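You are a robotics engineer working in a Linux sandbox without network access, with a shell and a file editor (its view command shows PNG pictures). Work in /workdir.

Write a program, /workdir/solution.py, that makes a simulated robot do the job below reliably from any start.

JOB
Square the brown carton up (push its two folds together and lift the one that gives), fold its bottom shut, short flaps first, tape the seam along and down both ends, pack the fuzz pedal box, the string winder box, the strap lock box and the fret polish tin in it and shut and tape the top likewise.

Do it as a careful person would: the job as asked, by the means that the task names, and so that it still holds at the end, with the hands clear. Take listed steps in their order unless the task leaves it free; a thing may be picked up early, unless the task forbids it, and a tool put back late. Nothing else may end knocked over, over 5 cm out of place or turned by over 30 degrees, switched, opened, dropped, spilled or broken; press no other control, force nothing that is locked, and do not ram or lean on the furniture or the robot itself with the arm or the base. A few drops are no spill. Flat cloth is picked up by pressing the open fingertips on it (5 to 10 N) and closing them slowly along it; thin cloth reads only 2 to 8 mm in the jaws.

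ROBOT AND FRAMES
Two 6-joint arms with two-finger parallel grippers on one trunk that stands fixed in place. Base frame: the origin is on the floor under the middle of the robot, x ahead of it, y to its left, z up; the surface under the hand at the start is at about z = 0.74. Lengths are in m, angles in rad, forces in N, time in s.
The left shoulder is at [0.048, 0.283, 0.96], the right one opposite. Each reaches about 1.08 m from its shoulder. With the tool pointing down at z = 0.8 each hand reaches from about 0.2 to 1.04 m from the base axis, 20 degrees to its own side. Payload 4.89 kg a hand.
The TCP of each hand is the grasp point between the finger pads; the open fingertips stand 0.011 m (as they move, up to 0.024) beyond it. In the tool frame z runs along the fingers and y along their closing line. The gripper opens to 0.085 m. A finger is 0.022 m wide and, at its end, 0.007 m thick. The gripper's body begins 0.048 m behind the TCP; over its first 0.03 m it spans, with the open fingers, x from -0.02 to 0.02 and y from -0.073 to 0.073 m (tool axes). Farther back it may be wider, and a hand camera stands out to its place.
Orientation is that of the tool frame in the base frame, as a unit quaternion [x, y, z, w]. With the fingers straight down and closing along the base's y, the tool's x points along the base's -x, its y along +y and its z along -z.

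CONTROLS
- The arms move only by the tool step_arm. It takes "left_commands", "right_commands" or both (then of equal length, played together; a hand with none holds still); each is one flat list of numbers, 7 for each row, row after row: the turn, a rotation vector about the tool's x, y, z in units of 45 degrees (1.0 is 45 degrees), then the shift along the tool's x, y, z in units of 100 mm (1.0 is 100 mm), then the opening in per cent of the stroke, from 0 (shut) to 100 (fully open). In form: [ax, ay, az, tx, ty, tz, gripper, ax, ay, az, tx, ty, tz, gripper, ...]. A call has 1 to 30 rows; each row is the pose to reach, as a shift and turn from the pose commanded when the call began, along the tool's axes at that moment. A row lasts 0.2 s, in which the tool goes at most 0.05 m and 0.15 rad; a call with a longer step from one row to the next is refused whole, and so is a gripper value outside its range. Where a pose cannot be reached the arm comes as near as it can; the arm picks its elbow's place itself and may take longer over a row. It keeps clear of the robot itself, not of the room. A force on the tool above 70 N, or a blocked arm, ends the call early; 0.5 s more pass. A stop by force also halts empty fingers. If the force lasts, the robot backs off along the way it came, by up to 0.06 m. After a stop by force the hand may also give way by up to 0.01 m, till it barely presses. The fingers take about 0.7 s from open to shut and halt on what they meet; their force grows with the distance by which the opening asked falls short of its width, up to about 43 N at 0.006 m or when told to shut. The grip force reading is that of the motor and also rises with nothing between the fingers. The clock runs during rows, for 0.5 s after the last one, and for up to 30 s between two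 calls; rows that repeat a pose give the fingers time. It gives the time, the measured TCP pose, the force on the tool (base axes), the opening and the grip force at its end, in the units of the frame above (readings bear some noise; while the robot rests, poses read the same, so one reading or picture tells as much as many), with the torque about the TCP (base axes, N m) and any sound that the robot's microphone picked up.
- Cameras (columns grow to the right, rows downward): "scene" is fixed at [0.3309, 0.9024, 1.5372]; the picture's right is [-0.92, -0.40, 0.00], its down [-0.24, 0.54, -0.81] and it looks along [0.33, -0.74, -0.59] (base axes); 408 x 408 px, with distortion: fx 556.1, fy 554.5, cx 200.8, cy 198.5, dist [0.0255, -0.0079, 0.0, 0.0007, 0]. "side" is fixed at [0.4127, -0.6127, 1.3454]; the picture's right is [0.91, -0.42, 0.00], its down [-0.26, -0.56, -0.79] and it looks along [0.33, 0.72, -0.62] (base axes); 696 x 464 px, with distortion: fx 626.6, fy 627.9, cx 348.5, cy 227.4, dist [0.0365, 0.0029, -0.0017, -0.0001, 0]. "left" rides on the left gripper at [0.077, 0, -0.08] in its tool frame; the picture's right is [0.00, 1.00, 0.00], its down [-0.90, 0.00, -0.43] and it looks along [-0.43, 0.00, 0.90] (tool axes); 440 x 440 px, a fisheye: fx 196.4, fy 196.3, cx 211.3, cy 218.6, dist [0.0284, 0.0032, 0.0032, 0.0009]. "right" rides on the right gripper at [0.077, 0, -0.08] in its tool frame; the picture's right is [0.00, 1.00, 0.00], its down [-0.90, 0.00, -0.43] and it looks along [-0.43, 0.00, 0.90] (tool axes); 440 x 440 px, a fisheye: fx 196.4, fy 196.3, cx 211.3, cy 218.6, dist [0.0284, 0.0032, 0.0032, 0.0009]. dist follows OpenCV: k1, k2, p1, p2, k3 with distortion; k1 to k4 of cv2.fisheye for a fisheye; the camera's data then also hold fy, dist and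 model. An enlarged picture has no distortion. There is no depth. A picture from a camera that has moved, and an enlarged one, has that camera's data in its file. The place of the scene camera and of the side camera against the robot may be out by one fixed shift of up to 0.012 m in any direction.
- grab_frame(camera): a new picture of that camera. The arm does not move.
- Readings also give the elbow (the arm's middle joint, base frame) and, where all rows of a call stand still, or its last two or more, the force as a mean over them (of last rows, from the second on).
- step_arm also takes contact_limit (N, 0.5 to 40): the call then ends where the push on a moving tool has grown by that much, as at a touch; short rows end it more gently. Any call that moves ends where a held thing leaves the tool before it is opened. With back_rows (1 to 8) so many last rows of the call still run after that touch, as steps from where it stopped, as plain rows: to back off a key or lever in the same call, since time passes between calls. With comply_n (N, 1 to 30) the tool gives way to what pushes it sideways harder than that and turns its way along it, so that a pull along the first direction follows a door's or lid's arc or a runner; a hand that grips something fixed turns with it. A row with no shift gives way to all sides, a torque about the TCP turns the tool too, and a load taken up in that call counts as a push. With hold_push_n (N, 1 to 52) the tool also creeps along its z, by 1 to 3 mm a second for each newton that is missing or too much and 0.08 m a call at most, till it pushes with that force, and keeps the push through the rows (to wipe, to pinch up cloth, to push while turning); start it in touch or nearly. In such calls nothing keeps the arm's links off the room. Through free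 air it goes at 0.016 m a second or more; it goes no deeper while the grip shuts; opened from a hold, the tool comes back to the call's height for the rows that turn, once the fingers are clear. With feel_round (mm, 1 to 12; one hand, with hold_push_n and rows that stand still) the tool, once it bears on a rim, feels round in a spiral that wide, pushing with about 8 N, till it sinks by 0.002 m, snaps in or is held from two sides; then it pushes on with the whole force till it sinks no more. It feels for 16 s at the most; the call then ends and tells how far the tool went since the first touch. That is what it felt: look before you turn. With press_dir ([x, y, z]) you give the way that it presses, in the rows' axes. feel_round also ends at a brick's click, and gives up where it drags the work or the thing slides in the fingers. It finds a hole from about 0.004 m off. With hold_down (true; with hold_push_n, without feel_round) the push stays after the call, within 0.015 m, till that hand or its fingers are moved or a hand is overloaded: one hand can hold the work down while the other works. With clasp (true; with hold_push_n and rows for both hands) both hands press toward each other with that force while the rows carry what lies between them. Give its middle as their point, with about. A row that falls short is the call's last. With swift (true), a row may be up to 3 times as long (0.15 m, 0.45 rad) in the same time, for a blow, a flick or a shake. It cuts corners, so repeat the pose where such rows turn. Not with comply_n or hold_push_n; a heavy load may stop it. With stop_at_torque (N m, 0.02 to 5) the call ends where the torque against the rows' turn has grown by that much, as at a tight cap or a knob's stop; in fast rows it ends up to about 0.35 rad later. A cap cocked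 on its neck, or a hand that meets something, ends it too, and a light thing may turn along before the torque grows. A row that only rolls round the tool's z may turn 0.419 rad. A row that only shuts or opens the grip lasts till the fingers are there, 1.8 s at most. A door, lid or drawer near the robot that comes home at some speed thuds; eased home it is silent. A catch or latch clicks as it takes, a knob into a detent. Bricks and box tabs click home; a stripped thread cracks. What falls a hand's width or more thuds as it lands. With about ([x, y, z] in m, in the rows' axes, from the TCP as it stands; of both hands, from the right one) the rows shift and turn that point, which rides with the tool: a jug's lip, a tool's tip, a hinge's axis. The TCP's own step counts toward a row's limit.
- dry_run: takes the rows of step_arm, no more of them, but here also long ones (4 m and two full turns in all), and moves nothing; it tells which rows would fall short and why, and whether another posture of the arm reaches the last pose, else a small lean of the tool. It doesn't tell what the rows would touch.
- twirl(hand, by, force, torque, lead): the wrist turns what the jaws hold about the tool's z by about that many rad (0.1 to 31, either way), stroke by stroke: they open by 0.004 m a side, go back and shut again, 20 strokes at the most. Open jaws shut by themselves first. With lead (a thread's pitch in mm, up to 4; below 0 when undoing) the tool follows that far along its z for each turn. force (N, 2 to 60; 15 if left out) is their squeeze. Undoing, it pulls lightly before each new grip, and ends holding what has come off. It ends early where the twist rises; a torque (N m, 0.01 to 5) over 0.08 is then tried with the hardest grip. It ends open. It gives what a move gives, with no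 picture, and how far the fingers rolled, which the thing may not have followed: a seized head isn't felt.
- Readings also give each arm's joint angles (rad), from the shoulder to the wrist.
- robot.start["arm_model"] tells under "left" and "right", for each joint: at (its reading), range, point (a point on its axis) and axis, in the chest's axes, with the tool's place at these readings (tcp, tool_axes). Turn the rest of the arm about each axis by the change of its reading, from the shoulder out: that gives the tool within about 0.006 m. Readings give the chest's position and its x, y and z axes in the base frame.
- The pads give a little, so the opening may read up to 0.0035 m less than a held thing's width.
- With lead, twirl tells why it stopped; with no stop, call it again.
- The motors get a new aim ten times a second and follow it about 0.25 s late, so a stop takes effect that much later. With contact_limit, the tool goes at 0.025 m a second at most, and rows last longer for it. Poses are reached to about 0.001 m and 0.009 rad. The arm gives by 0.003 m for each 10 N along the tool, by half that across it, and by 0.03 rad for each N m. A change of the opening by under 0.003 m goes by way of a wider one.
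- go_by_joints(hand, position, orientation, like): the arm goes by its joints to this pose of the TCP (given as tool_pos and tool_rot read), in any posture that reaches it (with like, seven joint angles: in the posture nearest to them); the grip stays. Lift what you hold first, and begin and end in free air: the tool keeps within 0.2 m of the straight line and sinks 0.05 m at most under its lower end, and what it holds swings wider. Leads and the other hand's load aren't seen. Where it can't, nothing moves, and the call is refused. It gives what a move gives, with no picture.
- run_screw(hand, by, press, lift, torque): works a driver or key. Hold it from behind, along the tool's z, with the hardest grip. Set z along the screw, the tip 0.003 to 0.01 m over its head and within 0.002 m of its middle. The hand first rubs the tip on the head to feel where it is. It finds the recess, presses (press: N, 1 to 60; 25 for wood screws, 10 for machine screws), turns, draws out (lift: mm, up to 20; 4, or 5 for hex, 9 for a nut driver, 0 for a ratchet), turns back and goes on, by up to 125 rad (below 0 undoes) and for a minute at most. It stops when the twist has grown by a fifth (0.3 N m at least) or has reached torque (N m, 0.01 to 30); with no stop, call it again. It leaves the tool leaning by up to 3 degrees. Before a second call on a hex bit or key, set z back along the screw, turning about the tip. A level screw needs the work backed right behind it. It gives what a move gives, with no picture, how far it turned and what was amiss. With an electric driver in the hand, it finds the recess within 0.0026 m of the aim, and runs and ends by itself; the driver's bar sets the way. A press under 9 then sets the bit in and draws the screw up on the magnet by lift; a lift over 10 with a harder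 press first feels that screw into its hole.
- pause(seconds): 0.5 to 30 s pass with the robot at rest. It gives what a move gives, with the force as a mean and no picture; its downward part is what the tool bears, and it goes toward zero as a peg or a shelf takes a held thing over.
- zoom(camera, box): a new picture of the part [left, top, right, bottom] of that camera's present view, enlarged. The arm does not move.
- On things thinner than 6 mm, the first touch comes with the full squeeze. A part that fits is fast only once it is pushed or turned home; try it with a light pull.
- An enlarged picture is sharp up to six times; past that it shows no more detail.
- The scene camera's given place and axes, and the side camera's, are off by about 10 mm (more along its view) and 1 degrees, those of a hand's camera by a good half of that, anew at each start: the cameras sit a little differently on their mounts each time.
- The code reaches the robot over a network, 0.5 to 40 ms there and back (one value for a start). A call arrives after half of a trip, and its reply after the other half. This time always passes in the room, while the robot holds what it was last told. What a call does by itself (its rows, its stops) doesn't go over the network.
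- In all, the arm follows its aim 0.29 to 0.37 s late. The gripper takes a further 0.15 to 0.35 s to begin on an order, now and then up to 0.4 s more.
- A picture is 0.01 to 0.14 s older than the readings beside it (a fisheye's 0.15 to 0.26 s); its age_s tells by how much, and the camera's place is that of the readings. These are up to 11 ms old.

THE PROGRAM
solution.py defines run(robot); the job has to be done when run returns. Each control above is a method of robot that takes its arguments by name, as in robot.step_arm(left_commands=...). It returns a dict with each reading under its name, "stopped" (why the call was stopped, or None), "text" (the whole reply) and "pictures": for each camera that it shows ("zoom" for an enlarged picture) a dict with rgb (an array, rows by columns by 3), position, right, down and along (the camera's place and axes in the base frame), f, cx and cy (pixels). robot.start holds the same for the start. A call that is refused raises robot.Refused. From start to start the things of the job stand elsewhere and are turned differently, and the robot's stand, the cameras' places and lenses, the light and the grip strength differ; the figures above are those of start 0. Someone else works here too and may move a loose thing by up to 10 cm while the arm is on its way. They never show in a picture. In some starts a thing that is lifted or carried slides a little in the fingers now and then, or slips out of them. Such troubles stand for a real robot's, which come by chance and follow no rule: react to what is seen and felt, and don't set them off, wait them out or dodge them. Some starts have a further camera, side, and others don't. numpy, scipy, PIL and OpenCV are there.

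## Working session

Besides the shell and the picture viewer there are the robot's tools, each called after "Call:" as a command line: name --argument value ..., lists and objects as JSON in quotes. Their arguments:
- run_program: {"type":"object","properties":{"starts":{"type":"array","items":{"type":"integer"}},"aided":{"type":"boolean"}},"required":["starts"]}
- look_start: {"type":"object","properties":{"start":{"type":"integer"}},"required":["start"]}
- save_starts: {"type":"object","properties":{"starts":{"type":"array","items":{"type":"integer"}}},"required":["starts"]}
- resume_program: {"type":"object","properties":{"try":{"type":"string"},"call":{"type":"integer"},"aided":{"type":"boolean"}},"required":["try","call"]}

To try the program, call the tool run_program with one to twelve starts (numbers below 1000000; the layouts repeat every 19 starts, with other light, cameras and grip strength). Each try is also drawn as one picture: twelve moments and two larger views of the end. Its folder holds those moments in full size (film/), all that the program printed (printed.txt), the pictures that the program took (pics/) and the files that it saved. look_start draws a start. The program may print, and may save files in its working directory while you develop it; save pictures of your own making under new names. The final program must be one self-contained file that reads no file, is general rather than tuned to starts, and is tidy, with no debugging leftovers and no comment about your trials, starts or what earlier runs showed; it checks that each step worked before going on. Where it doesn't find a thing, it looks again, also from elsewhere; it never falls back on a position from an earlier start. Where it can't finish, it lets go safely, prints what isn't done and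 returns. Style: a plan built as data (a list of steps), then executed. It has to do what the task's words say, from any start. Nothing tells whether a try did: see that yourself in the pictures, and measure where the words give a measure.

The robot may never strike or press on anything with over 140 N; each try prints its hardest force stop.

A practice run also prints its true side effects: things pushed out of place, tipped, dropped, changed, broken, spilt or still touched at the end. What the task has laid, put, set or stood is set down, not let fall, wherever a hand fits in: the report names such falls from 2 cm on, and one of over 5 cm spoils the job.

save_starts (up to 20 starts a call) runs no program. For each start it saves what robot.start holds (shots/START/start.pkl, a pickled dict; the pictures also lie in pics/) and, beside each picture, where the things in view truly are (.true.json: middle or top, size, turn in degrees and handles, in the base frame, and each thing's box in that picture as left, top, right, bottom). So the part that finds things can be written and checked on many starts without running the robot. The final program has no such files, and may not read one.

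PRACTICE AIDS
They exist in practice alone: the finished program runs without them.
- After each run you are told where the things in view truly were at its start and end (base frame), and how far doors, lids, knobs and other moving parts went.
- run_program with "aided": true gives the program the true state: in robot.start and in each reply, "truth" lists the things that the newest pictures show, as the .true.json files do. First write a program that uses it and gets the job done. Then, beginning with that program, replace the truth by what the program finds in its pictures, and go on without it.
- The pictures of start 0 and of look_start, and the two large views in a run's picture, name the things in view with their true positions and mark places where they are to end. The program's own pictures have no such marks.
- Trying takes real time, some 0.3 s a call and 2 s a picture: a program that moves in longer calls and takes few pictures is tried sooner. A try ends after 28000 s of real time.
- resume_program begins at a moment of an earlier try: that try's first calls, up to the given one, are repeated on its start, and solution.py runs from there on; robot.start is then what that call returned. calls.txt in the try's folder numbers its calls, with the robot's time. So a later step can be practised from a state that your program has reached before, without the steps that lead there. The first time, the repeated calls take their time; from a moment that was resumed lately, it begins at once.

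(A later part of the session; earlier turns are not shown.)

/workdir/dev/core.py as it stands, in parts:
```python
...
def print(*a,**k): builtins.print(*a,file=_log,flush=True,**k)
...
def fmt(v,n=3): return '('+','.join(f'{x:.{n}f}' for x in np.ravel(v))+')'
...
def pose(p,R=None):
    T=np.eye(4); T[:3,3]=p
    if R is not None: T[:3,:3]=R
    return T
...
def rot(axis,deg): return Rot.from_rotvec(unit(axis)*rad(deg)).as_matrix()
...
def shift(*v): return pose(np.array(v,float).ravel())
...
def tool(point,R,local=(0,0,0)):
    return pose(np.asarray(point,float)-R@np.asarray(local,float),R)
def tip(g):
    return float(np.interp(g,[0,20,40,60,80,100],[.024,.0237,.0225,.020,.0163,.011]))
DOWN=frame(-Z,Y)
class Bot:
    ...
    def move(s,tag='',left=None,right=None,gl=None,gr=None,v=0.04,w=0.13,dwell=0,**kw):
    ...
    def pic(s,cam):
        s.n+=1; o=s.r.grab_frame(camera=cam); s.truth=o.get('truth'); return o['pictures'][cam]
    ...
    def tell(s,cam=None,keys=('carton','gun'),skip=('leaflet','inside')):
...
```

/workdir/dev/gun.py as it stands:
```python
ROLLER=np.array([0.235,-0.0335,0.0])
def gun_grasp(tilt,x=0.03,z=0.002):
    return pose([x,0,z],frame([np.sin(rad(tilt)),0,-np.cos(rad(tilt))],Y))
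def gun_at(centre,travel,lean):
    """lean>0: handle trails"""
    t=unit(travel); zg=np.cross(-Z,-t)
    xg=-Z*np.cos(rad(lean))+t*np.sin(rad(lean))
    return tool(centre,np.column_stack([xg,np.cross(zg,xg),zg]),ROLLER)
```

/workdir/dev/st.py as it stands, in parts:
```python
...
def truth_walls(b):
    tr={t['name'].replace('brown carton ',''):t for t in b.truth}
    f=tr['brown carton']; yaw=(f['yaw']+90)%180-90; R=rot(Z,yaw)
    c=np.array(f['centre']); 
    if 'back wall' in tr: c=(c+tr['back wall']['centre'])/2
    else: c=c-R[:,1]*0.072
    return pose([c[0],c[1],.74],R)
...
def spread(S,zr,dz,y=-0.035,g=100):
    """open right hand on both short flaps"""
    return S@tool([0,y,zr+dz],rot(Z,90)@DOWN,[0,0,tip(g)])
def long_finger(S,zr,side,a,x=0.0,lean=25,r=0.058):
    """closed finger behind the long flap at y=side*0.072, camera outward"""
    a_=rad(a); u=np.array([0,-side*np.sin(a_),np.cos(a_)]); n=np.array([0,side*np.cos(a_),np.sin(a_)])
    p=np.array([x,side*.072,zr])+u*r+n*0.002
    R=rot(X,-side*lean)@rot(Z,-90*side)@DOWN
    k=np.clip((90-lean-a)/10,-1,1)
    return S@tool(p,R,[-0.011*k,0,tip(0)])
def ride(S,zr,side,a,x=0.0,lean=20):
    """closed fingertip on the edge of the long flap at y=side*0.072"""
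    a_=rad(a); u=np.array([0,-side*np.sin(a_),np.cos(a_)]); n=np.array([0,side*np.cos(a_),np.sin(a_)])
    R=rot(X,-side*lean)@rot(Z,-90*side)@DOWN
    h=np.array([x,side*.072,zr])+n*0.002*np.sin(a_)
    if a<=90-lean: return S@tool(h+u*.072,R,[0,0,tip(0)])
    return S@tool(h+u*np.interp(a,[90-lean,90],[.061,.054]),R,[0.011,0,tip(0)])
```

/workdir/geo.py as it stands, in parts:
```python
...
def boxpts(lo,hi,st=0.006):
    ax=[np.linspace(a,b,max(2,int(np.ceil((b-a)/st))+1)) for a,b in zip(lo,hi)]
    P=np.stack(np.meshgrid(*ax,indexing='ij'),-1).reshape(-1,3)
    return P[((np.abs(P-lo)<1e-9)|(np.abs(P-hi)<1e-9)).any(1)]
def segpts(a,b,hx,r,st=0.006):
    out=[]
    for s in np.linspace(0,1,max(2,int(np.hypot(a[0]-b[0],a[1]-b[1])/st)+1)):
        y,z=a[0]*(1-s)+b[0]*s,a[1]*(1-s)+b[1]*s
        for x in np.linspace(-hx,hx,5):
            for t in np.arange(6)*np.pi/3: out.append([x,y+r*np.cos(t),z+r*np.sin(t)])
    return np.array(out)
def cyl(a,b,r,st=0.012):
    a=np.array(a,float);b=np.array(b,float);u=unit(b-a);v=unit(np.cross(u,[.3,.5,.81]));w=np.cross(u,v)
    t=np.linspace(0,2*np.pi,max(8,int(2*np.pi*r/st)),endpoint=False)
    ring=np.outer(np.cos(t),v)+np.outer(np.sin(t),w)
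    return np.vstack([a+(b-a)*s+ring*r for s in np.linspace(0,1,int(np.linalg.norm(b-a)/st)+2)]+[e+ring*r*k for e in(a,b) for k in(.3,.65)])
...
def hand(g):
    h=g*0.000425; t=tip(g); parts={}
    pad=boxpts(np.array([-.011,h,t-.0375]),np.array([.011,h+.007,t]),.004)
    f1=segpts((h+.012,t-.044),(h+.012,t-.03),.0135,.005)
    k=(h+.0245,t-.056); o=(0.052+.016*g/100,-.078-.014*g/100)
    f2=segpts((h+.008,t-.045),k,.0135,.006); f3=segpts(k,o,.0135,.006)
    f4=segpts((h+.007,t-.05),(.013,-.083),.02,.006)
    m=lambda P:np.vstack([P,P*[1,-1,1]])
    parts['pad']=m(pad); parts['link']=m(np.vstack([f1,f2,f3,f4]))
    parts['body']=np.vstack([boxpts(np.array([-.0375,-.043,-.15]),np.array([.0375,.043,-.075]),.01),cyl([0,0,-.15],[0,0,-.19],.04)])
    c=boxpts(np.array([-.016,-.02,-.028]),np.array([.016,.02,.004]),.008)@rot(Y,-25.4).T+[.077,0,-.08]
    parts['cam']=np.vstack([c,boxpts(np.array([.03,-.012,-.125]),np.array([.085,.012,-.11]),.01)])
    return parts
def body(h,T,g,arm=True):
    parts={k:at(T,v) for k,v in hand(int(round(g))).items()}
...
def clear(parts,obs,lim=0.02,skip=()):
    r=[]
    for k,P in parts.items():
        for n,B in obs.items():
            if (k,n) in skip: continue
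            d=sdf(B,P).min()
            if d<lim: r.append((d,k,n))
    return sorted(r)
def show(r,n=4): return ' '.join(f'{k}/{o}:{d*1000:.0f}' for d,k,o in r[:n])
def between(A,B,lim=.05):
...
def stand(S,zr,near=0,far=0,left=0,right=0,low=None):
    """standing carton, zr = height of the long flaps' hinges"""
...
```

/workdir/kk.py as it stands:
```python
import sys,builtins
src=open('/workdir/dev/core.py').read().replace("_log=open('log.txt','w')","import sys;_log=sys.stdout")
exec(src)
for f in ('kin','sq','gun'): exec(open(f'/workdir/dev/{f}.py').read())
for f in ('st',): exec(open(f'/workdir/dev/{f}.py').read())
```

View /workdir/v/a.png

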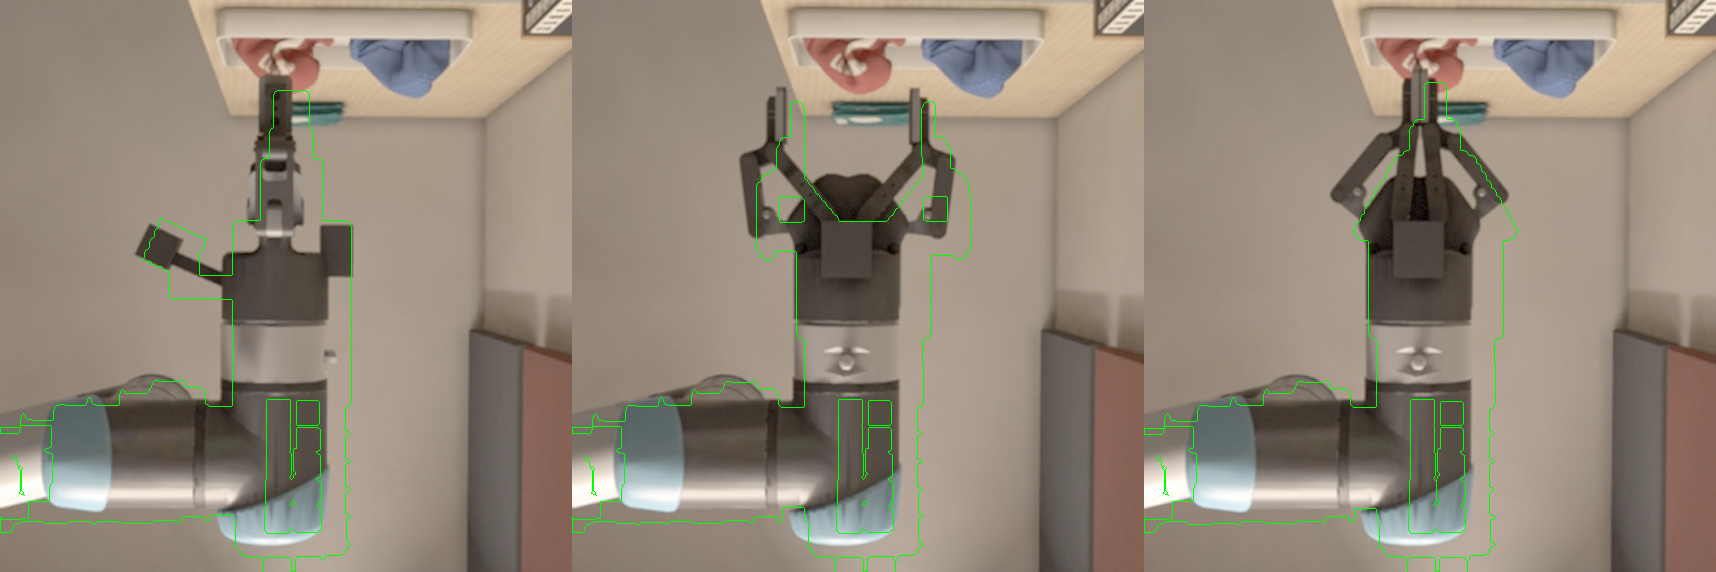

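```bash
cd /workdir; python3 - <<'EOF'
s=open('geo.py').read()
i=s.index("    pad=boxpts"); j=s.index("    return parts\ndef body")
s=s[:i]+'''    pad=np.vstack([boxpts(np.array([-.011,h,t-.0375]),np.array([.011,h+.007,t]),.004),boxpts(np.array([-.011,h+.007,t-.0375]),np.array([.011,h+.0115,t-.007]),.005)])
    k=(h+.021+.003*g/100,t-.05); o=(np.interp(g,[0,50,100],[.054,.06,.061]),np.interp(g,[0,50,100],[-.061,-.072,-.084]))
    f2=segpts((h+.008,t-.042),k,.0135,.006); f3=segpts(k,o,.0135,.006); f5=segpts(o,(.035,-.085),.0135,.006)
    f4=segpts((h+.008,t-.055),(.013,-.083),.018,.006)
    m=lambda P:np.vstack([P,P*[1,-1,1]])
    parts['pad']=m(pad); parts['link']=m(np.vstack([f2,f3,f4,f5,segpts((.015,-.056),(.034,-.085),.018,.008)]))
    parts['body']=cyl([0,0,-.101],[0,0,-.19],.037,.009)
    parts['plug']=boxpts(np.array([-.053,-.017,-.117]),np.array([-.031,.017,-.082]),.008)
    c=boxpts(np.array([-.0125,-.0125,-.0125]),np.array([.0125,.0125,.0125]),.008)@rot(Y,-25.4).T+[.079,0,-.097]
    parts['cam']=np.vstack([c,cyl([.036,0,-.119],[.07,0,-.103],.004,.006)])
'''+s[j:]
open('geo.py','w').write(s)
EOF
python3 -c "
from geo import *
S=pose([.728,-.104,.74],rot(Z,5))
for yh in(-.04,-.05):
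 for ln,x in((20,-.02),(30,-.02),(35,-.0)):
  L=ride(S,.172,1,90,x,ln)
  print(yh,ln,[show(between(body('right',spread(S,.168,dz,yh),100),body('left',L,0),.08),1) for dz in(0,.02,.04,.06,.1)],show(clear(body('right',spread(S,.168,-.003,yh),100),stand(S,.172,93,93))))
for ln in(20,30,35):
  L=ride(S,.172,1,90,-.03,ln);R=long_finger(S,.172,-1,90,.04,ln); print(show(between(body('right',R,0),body('left',L,0),.08),2),show(clear(body('left',ride(S,.172,1,0,0,ln),0),stand(S,.172,93,93),.05)))
"
```

```text
-0.04 20 ['plug/plug:2', 'plug/plug:1', 'plug/plug:1', 'plug/plug:1', 'plug/body:22'] pad/far:-2 pad/near:-2 link/rgt:12 pad/rgt:19
-0.04 30 ['plug/plug:3', 'plug/plug:4', 'plug/plug:4', 'plug/plug:14', 'plug/plug:39'] pad/far:-2 pad/near:-2 link/rgt:12 pad/rgt:19
-0.04 35 ['plug/plug:13', 'plug/plug:14', 'plug/plug:14', 'plug/plug:25', 'plug/plug:48'] pad/far:-2 pad/near:-2 link/rgt:12 pad/rgt:19
-0.05 20 ['plug/plug:2', 'plug/plug:1', 'plug/plug:1', 'plug/plug:1', 'plug/body:31'] pad/far:-2 pad/near:-2 link/rgt:2 pad/rgt:9
-0.05 30 ['plug/plug:13', 'plug/plug:13', 'plug/plug:13', 'plug/plug:22', 'plug/plug:45'] pad/far:-2 pad/near:-2 link/rgt:2 pad/rgt:9
-0.05 35 ['plug/plug:23', 'plug/plug:24', 'plug/plug:24', 'plug/plug:33', 'plug/plug:56'] pad/far:-2 pad/near:-2 link/rgt:2 pad/rgt:9
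link/plug:23 plug/link:23 pad/lft:0 link/lft:36
link/link:41 plug/plug:45 pad/lft:0 link/lft:36
pad/pad:47 link/link:49 pad/lft:0 link/lft:36
```

```bash
cd /workdir; cat >> dev/st.py <<'EOF'
def straddle(S,zr,x,dz=0.0,back=0,g=35,y=0.0):
    R=rot(Y,-back)@DOWN
    return S@tool([x,y,zr+0.002+dz],R,[0.011 if back else 0,0,tip(g)])
EOF
cat > dev/e7.py <<'EOF'
def run(robot):
    b=Bot(robot,dict(left=100,right=0))
    b.pic('right'); S=truth_walls(b)
    LF=lambda a: ride(S,.172,1,a,-.01,np.interp(a,[0,55],[20,35]))
    b.move('over',right=spread(S,.168,.11,-.04),left=shift(0,.0,.08)@LF(0),gl=0,gr=100)
    b.move('hold',right=spread(S,.168,-.002,-.04),left=shift(0,0,.01)@LF(0),v=.015,dwell=2)
    b.move('touch',left=shift(0,0,-.006)@LF(0),v=.002,contact_limit=3); off=b.T['left'][:3,3]-LF(0)[:3,3]; print(fmt(off,4))
    P=lambda a: shift(off*np.clip((70-a)/30,0,1))@LF(a)@shift(0,0,.004*np.clip((60-a)/20,0,1))
    b.move('fold',left=[P(a) for a in np.linspace(0,90,19)],v=.01,dwell=2);b.tell()
    b.move('press',left=shift(0,0,-.004)@b.T['left'],dwell=2);b.tell()
    if [t['now'] for t in b.o['truth'] if 'front bottom' in t['name']][0]<80: return
    if not b.move('off',right=spread(S,.168,.11,-.04)): return
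    b.tell('right'); S=truth_walls(b)
    RF=lambda a: long_finger(S,.172,-1,a,.02,r=.06,lean=30)
    b.move('round',right=[shift(0,-.03,.08)@RF(0),shift(0,-.02,0)@RF(0)],gr=0)
    for a0,a1 in((0,20),(20,45),(45,90)):
        b.move('fold',right=[RF(a) for a in np.linspace(a0,a1,8)],v=.01,dwell=2);b.tell()
    b.move('press',right=shift(0,0,-.003)@b.T['right'],dwell=2);b.tell()
    b.move('along',left=shift(-.055,0,.004)@b.T['left'],right=shift(.04,0,.002)@b.T['right'],v=.01);b.tell()
    b.move('swing',left=straddle(S,.172,-.06,.002,30,0,.018),v=.01);b.tell()
    b.move('open',left=straddle(S,.172,-.06,.002,30,40,0.0),gl=40,v=.004);b.tell()
    b.move('press',left=straddle(S,.172,-.06,-.006,30,40,0.0),dwell=2);b.tell()
    b.move('off',right=[shift(0,-.02,.08)@b.T['right'],pose([.72,-.36,1.03],DOWN)],gr=60);b.tell('right')
    G=pose([0.717,-0.398,0.769],rot(Z,5)); H=gun_grasp(45)
    b.move('to gun',right=G@H@shift(0,0,-.07)); b.move('in',right=G@H,v=.02); b.move('grip',gr=0,dwell=5)
    b.move('lift',right=shift(-.02,0,.2)@G@H,dwell=3); b.tell('left')
EOF
./mk dev/sq.py dev/st.py dev/gun.py dev/e7.py
```

```text
(no output)
```

Call:
resume_program --try "020_start0" --call 86 --aided true

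```text
start 0: the program ran to its end; ended at 256 s after 24 calls; force stops 0; side effects: gear carton back bottom is still touched; gear carton front bottom is still touched; carton gun is still touched; picture: runs/025_start0/film.png
truly, at the start (base frame, m): brown carton middle [0.763, -0.03, 0.742], turned -90.0 degrees; fuzz pedal box middle [0.68, 0.146, 0.761], turned -159.0 degrees; brown carton inside top [0.718, -0.03, 0.813], turned -90.0 degrees; string winder box middle [0.904, 0.191, 0.755], turned -164.0 degrees; strap lock box middle [0.656, 0.241, 0.753], turned -92.0 degrees; fret polish tin middle [0.8, 0.198, 0.755], turned -60.0 degrees; bridge saddle middle [0.54, 0.355, 0.749], turned -90.0 degrees; brown carton back bottom flap middle [0.677, -0.17, 0.751], turned to 0.0 degrees (shut 90.0, open 0.0); bass knob middle [0.596, 0.355, 0.749], turned -90.0 degrees; brown carton right bottom flap middle [0.681, -0.2, 0.744], turned to -0.0 degrees (shut 90.0, open 0.0); brown carton back wall middle [0.763, -0.17, 0.751], turned to 178.0 degrees (shut 90.0, open 0.0); brown carton right wall middle [0.763, -0.2, 0.744], turned to 2.0 degrees (shut 90.0, open 0.0); bridge saddle middle [0.54, 0.41, 0.749], turned -90.0 degrees; bridge thumb nut middle [0.596, 0.41, 0.75], turned -90.0 degrees; bass knob middle [0.652, 0.41, 0.749], turned -90.0 degrees; red tape gun middle [0.809, -0.373, 0.769], turned 5.0 degrees
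truly, at the end (base frame, m): brown carton middle [0.71, -0.03, 0.861], turned -164.0 degrees; fuzz pedal box middle [0.678, 0.165, 0.761], turned -160.0 degrees; brown carton inside top [0.73, -0.099, 0.906], turned -164.0 degrees; string winder box middle [0.904, 0.191, 0.755], turned -164.0 degrees; strap lock box middle [0.656, 0.241, 0.753], turned -92.0 degrees; fret polish tin middle [0.8, 0.198, 0.755], turned -60.0 degrees; brown carton right bottom flap middle [0.669, -0.115, 0.908], turned to 90.0 degrees (shut 90.0, open 0.0); brown carton front bottom flap middle [0.72, -0.065, 0.912], turned to 90.3 degrees (shut 90.0, open 0.0); brown carton right wall middle [0.635, -0.126, 0.861], turned to 92.3 degrees (shut 90.0, open 0.0); brown carton back bottom flap middle [0.745, -0.133, 0.912], turned to 90.3 degrees (shut 90.0, open 0.0); red tape gun middle [0.787, -0.371, 0.969], turned 5.0 degrees; brown carton back wall middle [0.755, -0.167, 0.861], turned to 87.7 degrees (shut 90.0, open 0.0); brown carton left bottom flap middle [0.797, -0.082, 0.908], turned to 90.0 degrees (shut 90.0, open 0.0); brown carton right top flap middle [0.635, -0.126, 0.779], turned to 0.0 degrees (shut 90.0, open 0.0); brown carton left wall middle [0.831, -0.071, 0.861], turned to 92.3 degrees (shut 90.0, open 0.0); brown carton front top flap middle [0.711, -0.03, 0.775], turned to 0.1 degrees (shut 90.0, open 0.0)
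truly, parts that move: brown carton back bottom flap turns from 90 (shut) to 0 (open) degrees: 0 at the start, -0.3 to 90.3 on the way, 90.3 at the end; brown carton right bottom flap turns from 90 (shut) to 0 (open) degrees: -0 at the start, -0 to 93.5 on the way, 90 at the end; brown carton back wall turns from 90 (shut) to 0 (open) degrees: 178 at the start, 87.4 to 178 on the way, 87.7 at the end; brown carton right wall turns from 90 (shut) to 0 (open) degrees: 2 at the start, 2 to 92.6 on the way, 92.3 at the end; brown carton front bottom flap turns from 90 (shut) to 0 (open) degrees: -0.5 at the start, -0.5 to 90.4 on the way, 90.3 at the end; brown carton left bottom flap turns from 90 (shut) to 0 (open) degrees: 64.6 at the start, 64.6 to 94.8 on the way, 90 at the end; brown carton left wall turns from 90 (shut) to 0 (open) degrees: 87.5 at the start, 87.2 to 92.3 on the way, 92.3 at the end; brown carton right top flap turns from 90 (shut) to 0 (open) degrees: 0 at the start, 0 to 0 on the way, 0 at the end
```

```bash
cd /workdir; ./lg 3 3 380
```

```text
runs/025_start0 110 255.8 s grab_frame
[2] over  l:(710,-25,1090) e3.1/0.2 F(0.2,-0.2,-0.4) M(0.01,0.02,-0.01) g0 r:(733,-143,1027) e3.3/0.5 F(0.3,0.7,0.7) M(-0.03,-0.01,-0.01) g84
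[3] hold  l:(711,-26,1017) e1.1/0.1 F(0.3,0.1,0.1) M(0.02,0.01,0.01) g0 r:(731,-143,917) e1.1/0.4 F(0.9,0.9,3.4) M(0.01,0.01,0.02) g85
[4] touch  l:(710,-26,1006) e5.6/0.1 F(0.4,-0.7,-0.5) M(-0.02,0.01,0.00) g0
    >> stopped in row 8 (left hand): the force on the tool changed by as much as was asked; the commanded pose now lies on the row's line, as far along as the tool got
(0.0004,-0.0005,-0.0005)
[5] fold  l:(714,-83,943) e3.1/0.5 F(0.3,-2.4,5.3) M(-0.09,-0.02,-0.01) g0
   TRUTH C@[0.724, -0.033, 0.861],y-175.0,t90 babo=-0 bato=1 baW=93 frbo=86 frto=0 lebo=94 leto=-0 leW=87 ribo=93 riW=87
[6] press  l:(715,-83,939) e3.2/0.4 F(-1.9,-1.4,4.9) M(-0.03,0.05,-0.01) g0
   TRUTH C@[0.725, -0.033, 0.861],y-175.0,t90 babo=-0 bato=1 baW=93 frbo=90 frto=0 lebo=94 leto=-0 leW=87 ribo=93 riW=87
[7] off  r:(730,-143,1028) e1.1/0.4 F(-0.3,0.2,0.4) M(-0.03,-0.03,-0.02) g85
   TRUTH C@[0.725, -0.033, 0.861],y-175.0,t90 babo=-0 bato=1 baW=93 frbo=90 frto=1 lebo=90 leto=-0 ribo=90 rito=0 riW=87
[9] round  r:(757,-218,987) e1.6/0.3 F(0.7,-0.4,-0.6) M(0.01,0.05,-0.01) g0
[10] fold  r:(756,-178,986) e2.4/0.2 F(0.7,-4.9,2.5) M(-0.02,-0.01,-0.04) g0
   TRUTH C@[0.725, -0.028, 0.861],y-175.0,t90 babo=14 bato=-0 baW=93 frbo=90 frto=4 lebo=90 leto=-0 ribo=90 rito=0 riW=87
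[11] fold  r:(754,-155,974) e3.1/0.3 F(0.7,-2.8,5.5) M(0.04,0.00,0.03) g0
   TRUTH C@[0.725, -0.028, 0.861],y-175.0,t90 babo=39 bato=-0 baW=93 frbo=90 frto=5 lebo=90 leto=-0 ribo=90 rito=0 riW=87
[12] fold  r:(751,-120,955) e15.3/0.6 F(-3.2,-6.9,29.8) M(-0.12,0.10,-0.02) g0
   TRUTH C@[0.723, -0.016, 0.86],y-174.0,t90 babo=67 bato=-1 baW=93 frbo=90 frto=10 lebo=90 leto=-0 ribo=90 rito=0 riW=87
[13] press  r:(751,-120,955) e18.2/0.5 F(-5.0,-5.7,34.5) M(-0.11,0.13,-0.03) g0
   TRUTH C@[0.723, -0.016, 0.86],y-174.0,t90 babo=67 bato=-1 baW=93 frbo=90 frto=10 lebo=90 leto=-0 ribo=90 rito=0 riW=87
[14] along  l:(660,-82,942) e1.7/0.5 F(1.3,-0.1,3.8) M(-0.04,-0.05,0.02) g0 r:(789,-116,940) e1.9/0.5 F(-2.1,-0.6,5.2) M(-0.01,0.07,-0.01) g0
   TRUTH C@[0.714, -0.023, 0.861],y-168.0,t90 babo=90 bato=-0 baW=87 frbo=88 frto=3 lebo=90 leto=-0 ribo=90 rito=0 riW=93
[15] swing  l:(663,-92,942) e1.0/0.3 F(0.4,0.4,3.0) M(-0.02,-0.07,-0.03) g0
   TRUTH C@[0.714, -0.024, 0.861],y-168.0,t90 babo=90 bato=0 baW=87 frbo=88 frto=3 lebo=90 leto=-0 ribo=90 rito=0 riW=93
[16] open  l:(666,-110,941) e0.6/0.6 F(-0.1,2.3,3.8) M(0.11,-0.02,-0.01) g34
   TRUTH C@[0.71, -0.03, 0.861],y-164.0,t90 babo=90 bato=1 baW=88 frbo=88 frto=0 lebo=90 leto=-0 ribo=90 rito=0 riW=92
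[17] press  l:(666,-110,939) e5.7/0.7 F(-0.5,1.5,12.2) M(0.10,-0.03,-0.04) g34
   TRUTH C@[0.71, -0.03, 0.861],y-164.0,t90 babo=90 bato=1 baW=88 frbo=90 frto=0 lebo=90 leto=-0 ribo=90 rito=0 riW=92
[18] off  r:(721,-361,1029) e1.9/0.6 F(0.0,0.6,1.2) M(0.00,0.00,0.00) g51
   TRUTH C@[0.71, -0.03, 0.861],y-164.0,t90 babo=90 bato=1 baW=88 frbo=90 frto=0 lebo=90 leto=-0 ribo=90 rito=0 riW=92
[20] to gun  r:(699,-398,819) e2.7/0.4 F(-0.2,-0.8,0.5) M(0.01,-0.01,-0.02) g51
[21] in  r:(747,-396,772) e1.3/0.5 F(-0.2,-0.3,-0.4) M(0.00,-0.01,0.02) g51
[22] grip  r:(747,-397,772) e1.9/0.4 F(-0.0,0.2,1.8) M(-0.02,0.12,0.01) g22
[23] lift  r:(726,-394,972) e2.0/0.7 F(-0.3,0.3,-3.8) M(-0.15,0.38,0.00) g22
   TRUTH C@[0.71, -0.03, 0.861],y-164.0,t90 babo=90 bato=1 baW=88 frbo=90 frto=0 lebo=90 ribo=90 rito=0 riW=92 
```

```bash
cd /workdir; ls; ls dev runs; wc -l dev/*.py *.py; cat dev/core.py
```

```text
__pycache__
cam.py
dev
geo.py
kk.py
lay.py
lg
lib0.py
m1.py
mk
mont.py
ortho.py
ov.py
pics
runs
shots
show
solution.py
start0
tr.py
v
dev:
core.py
e1.py
e2.py
e3.py
e4.py
e5.py
e6.py
e7.py
e8.py
gun.py
kin.py
sq.py
st.py

runs:
002_start0
003_start0
004_start0
005_start0
006_start0
007_start0
008_start0
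008_start5
008_start9
009_start0
010_start0
011_start0
012_start0
013_start0
014_start0
015_start0
016_start0
017_start0
018_start0
019_start0
020_start0
021_start0
022_start0
023_start0
024_start0
025_start0
  111 dev/core.py
   23 dev/e1.py
   21 dev/e2.py
   18 dev/e3.py
   15 dev/e4.py
   26 dev/e5.py
   27 dev/e6.py
   26 dev/e7.py
    7 dev/e8.py
    8 dev/gun.py
   22 dev/kin.py
   28 dev/sq.py
   64 dev/st.py
   32 cam.py
   88 geo.py
    5 kk.py
   17 lay.py
   38 lib0.py
   19 m1.py
   14 mont.py
   17 ortho.py
   13 ov.py
  237 solution.py
   14 tr.py
  890 total
import numpy as np, cv2, json
from scipy.spatial.transform import Rotation as Rot
np.set_printoptions(precision=4,suppress=True,linewidth=200)
import builtins
_log=open('log.txt','w')
def print(*a,**k): builtins.print(*a,file=_log,flush=True,**k)
HANDS=('left','right')
X,Y,Z=np.eye(3)
rad=np.radians
def fmt(v,n=3): return '('+','.join(f'{x:.{n}f}' for x in np.ravel(v))+')'
def unit(v):
    v=np.asarray(v,float); return v/np.linalg.norm(v)
def pose(p,R=None):
    T=np.eye(4); T[:3,3]=p
    if R is not None: T[:3,:3]=R
    return T
def frame(z,y):
    z=unit(z); y=np.asarray(y,float); y=unit(y-z*(y@z))
    return np.column_stack([np.cross(y,z),y,z])
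def rot(axis,deg): return Rot.from_rotvec(unit(axis)*rad(deg)).as_matrix()
def about(p,axis,deg):
    R=rot(axis,deg); p=np.asarray(p,float); return pose(p-R@p,R)
def shift(*v): return pose(np.array(v,float).ravel())
def at(T,p): return np.asarray(p,float)@T[:3,:3].T+T[:3,3]
def inv(T): return np.linalg.inv(T)
def blend(A,B,s):
    rv=Rot.from_matrix(A[:3,:3].T@B[:3,:3]).as_rotvec()
    return pose(A[:3,3]*(1-s)+B[:3,3]*s,A[:3,:3]@Rot.from_rotvec(rv*s).as_matrix())
def apart(A,B):
    return np.linalg.norm(A[:3,3]-B[:3,3]),Rot.from_matrix(A[:3,:3].T@B[:3,:3]).magnitude()
def tool(point,R,local=(0,0,0)):
    return pose(np.asarray(point,float)-R@np.asarray(local,float),R)
def tip(g):
    return float(np.interp(g,[0,20,40,60,80,100],[.024,.0237,.0225,.020,.0163,.011]))
DOWN=frame(-Z,Y)
class Bot:
    def __init__(s,robot,grips=None):
        s.r=robot; s.o=robot.start; s.n=0
        s.T={h:s.measured(h) for h in HANDS}
        s.g={h:min(100,round(s.o[h+'_finger_gap']/.085*100)) for h in HANDS}
        if grips: s.g.update(grips)
        s.verbose=True
    def measured(s,h): return pose(s.o[h+'_tool_pos'],Rot.from_quat(s.o[h+'_tool_rot']).as_matrix())
    def force(s,h): return np.array(s.o.get(h+'_mean force',s.o[h+'_ft_force']))
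    def torque(s,h): return np.array(s.o[h+'_ft_torque'])
    def gap(s,h): return s.o[h+'_finger_gap']
    def play(s,rows,tag='',**kw):
        n=len(next(iter(rows.values())))
        for i in range(0,n,30):
            args={}
            for h,rs in rows.items():
                B=inv(s.T[h]); flat=[]
                for T,g in rs[i:i+30]:
                    D=B@T
                    flat+=list(Rot.from_matrix(D[:3,:3]).as_rotvec()/(np.pi/4))+list(D[:3,3]*10)+[g]
                args[h+'_commands']=[float(v) for v in flat]
            s.o=s.r.step_arm(**args,**kw); s.n+=1
            msg=''
            for h,rs in rows.items():
                s.T[h],s.g[h]=rs[i:i+30][-1]
                d,a=apart(s.T[h],s.measured(h))
                msg+=f" {h[0]}:{fmt(s.measured(h)[:3,3]*1000,0)} e{d*1000:.1f}/{np.degrees(a):.1f} F{fmt(s.force(h),1)} M{fmt(s.torque(h),2)} g{s.gap(h)*1000:.0f}"
            if s.verbose: print(f"[{s.n}] {tag}",msg)
            for ln in s.o['text'].split('\n'):
                if ln.split(':')[0].replace('left_','').replace('right_','') not in('time','tool_pos','tool_rot','ft_force','ft_torque','finger_gap','gripper_force','joint angles','elbow','chest position','chest axes','mean force','stops so far') and 'joints allow' not in ln and s.verbose: print('    >>',ln[:400])
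            if s.o['stopped'] or 'hold_push_n' in kw or 'short' in s.o['text']:
                for h in rows: s.T[h]=s.measured(h)
                if s.o['stopped'] or 'short' in s.o['text']: return False
        return True
    def move(s,tag='',left=None,right=None,gl=None,gr=None,v=0.04,w=0.13,dwell=0,**kw):
        goals={}
        for h,t,g in(('left',left,gl),('right',right,gr)):
            if t is None and g is None: continue
            if t is None: t=[s.T[h]]
            if isinstance(t,np.ndarray): t=[t]
            goals[h]=([s.T[h]]+list(t),s.g[h] if g is None else g)
        m=max(len(t) for t,_ in goals.values())
        rows={h:[] for h in goals}
        for k in range(1,m):
            seg={h:(t[min(k-1,len(t)-1)],t[min(k,len(t)-1)]) for h,(t,_) in goals.items()}
            n=max(1,max(int(np.ceil(max(apart(*q)[0]/v,apart(*q)[1]/w)-1e-6)) for q in seg.values()))
            for h in goals: rows[h]+=[(blend(*seg[h],(i+1)/n),goals[h][1]) for i in range(n)]
        for h in rows: rows[h]+=[rows[h][-1]]*dwell
        return s.play(rows,tag,**kw)
    def pic(s,cam):
        s.n+=1; o=s.r.grab_frame(camera=cam); s.truth=o.get('truth'); return o['pictures'][cam]
    def zoomat(s,cam,P,half):
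        c=s.r.start['pictures'].get(cam) if cam in('scene','side') else None
        if c is None: c=s.pic(cam)
        u,v=proj(c,P); H,W=c['rgb'].shape[:2]
        u=min(max(u,half),W-half); v=min(max(v,half),H-half); s.n+=1
        o=s.r.zoom(camera=cam,box=[int(u-half),int(v-half),int(u+half),int(v+half)]); s.truth=o.get('truth')
        return o['pictures']['zoom']
    def tell(s,cam=None,keys=('carton','gun'),skip=('leaflet','inside')):
        if cam: s.pic(cam); tr=s.truth
        else: tr=s.o.get('truth')
        out=[]
        for t in sorted(tr or [],key=lambda t:t['name']):
            if any(k in t['name'] for k in keys) and not any(k in t['name'] for k in skip):
                n=t['name'].replace('brown carton','C')
                if 'now' in t: out.append(''.join(w[:2] for w in n.split()[1:-1])+('W' if 'wall' in n else '')+f"={t['now']:.0f}")
                else: out.append(f"{n}@{t.get('centre',t.get('top'))},y{t.get('yaw')},t{t.get('tilt')}")
        print('   TRUTH',' '.join(out))
def proj(c,P):
    d=np.asarray(P,float)-c['position']; x,y,z=d@c['right'],d@c['down'],d@c['along']
    if c.get('model')=='fisheye':
        r=np.hypot(x,y)+1e-12; t=np.arctan2(r,z); k=c['dist']
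        td=t*(1+k[0]*t**2+k[1]*t**4+k[2]*t**6+k[3]*t**8)
        return np.stack([c['cx']+c['f']*td*x/r,c['cy']+c['fy']*td*y/r],-1)
    z=np.maximum(z,1e-6)
    return np.stack([c['cx']+c['f']*x/z,c['cy']+c.get('fy',c['f'])*y/z],-1)
```

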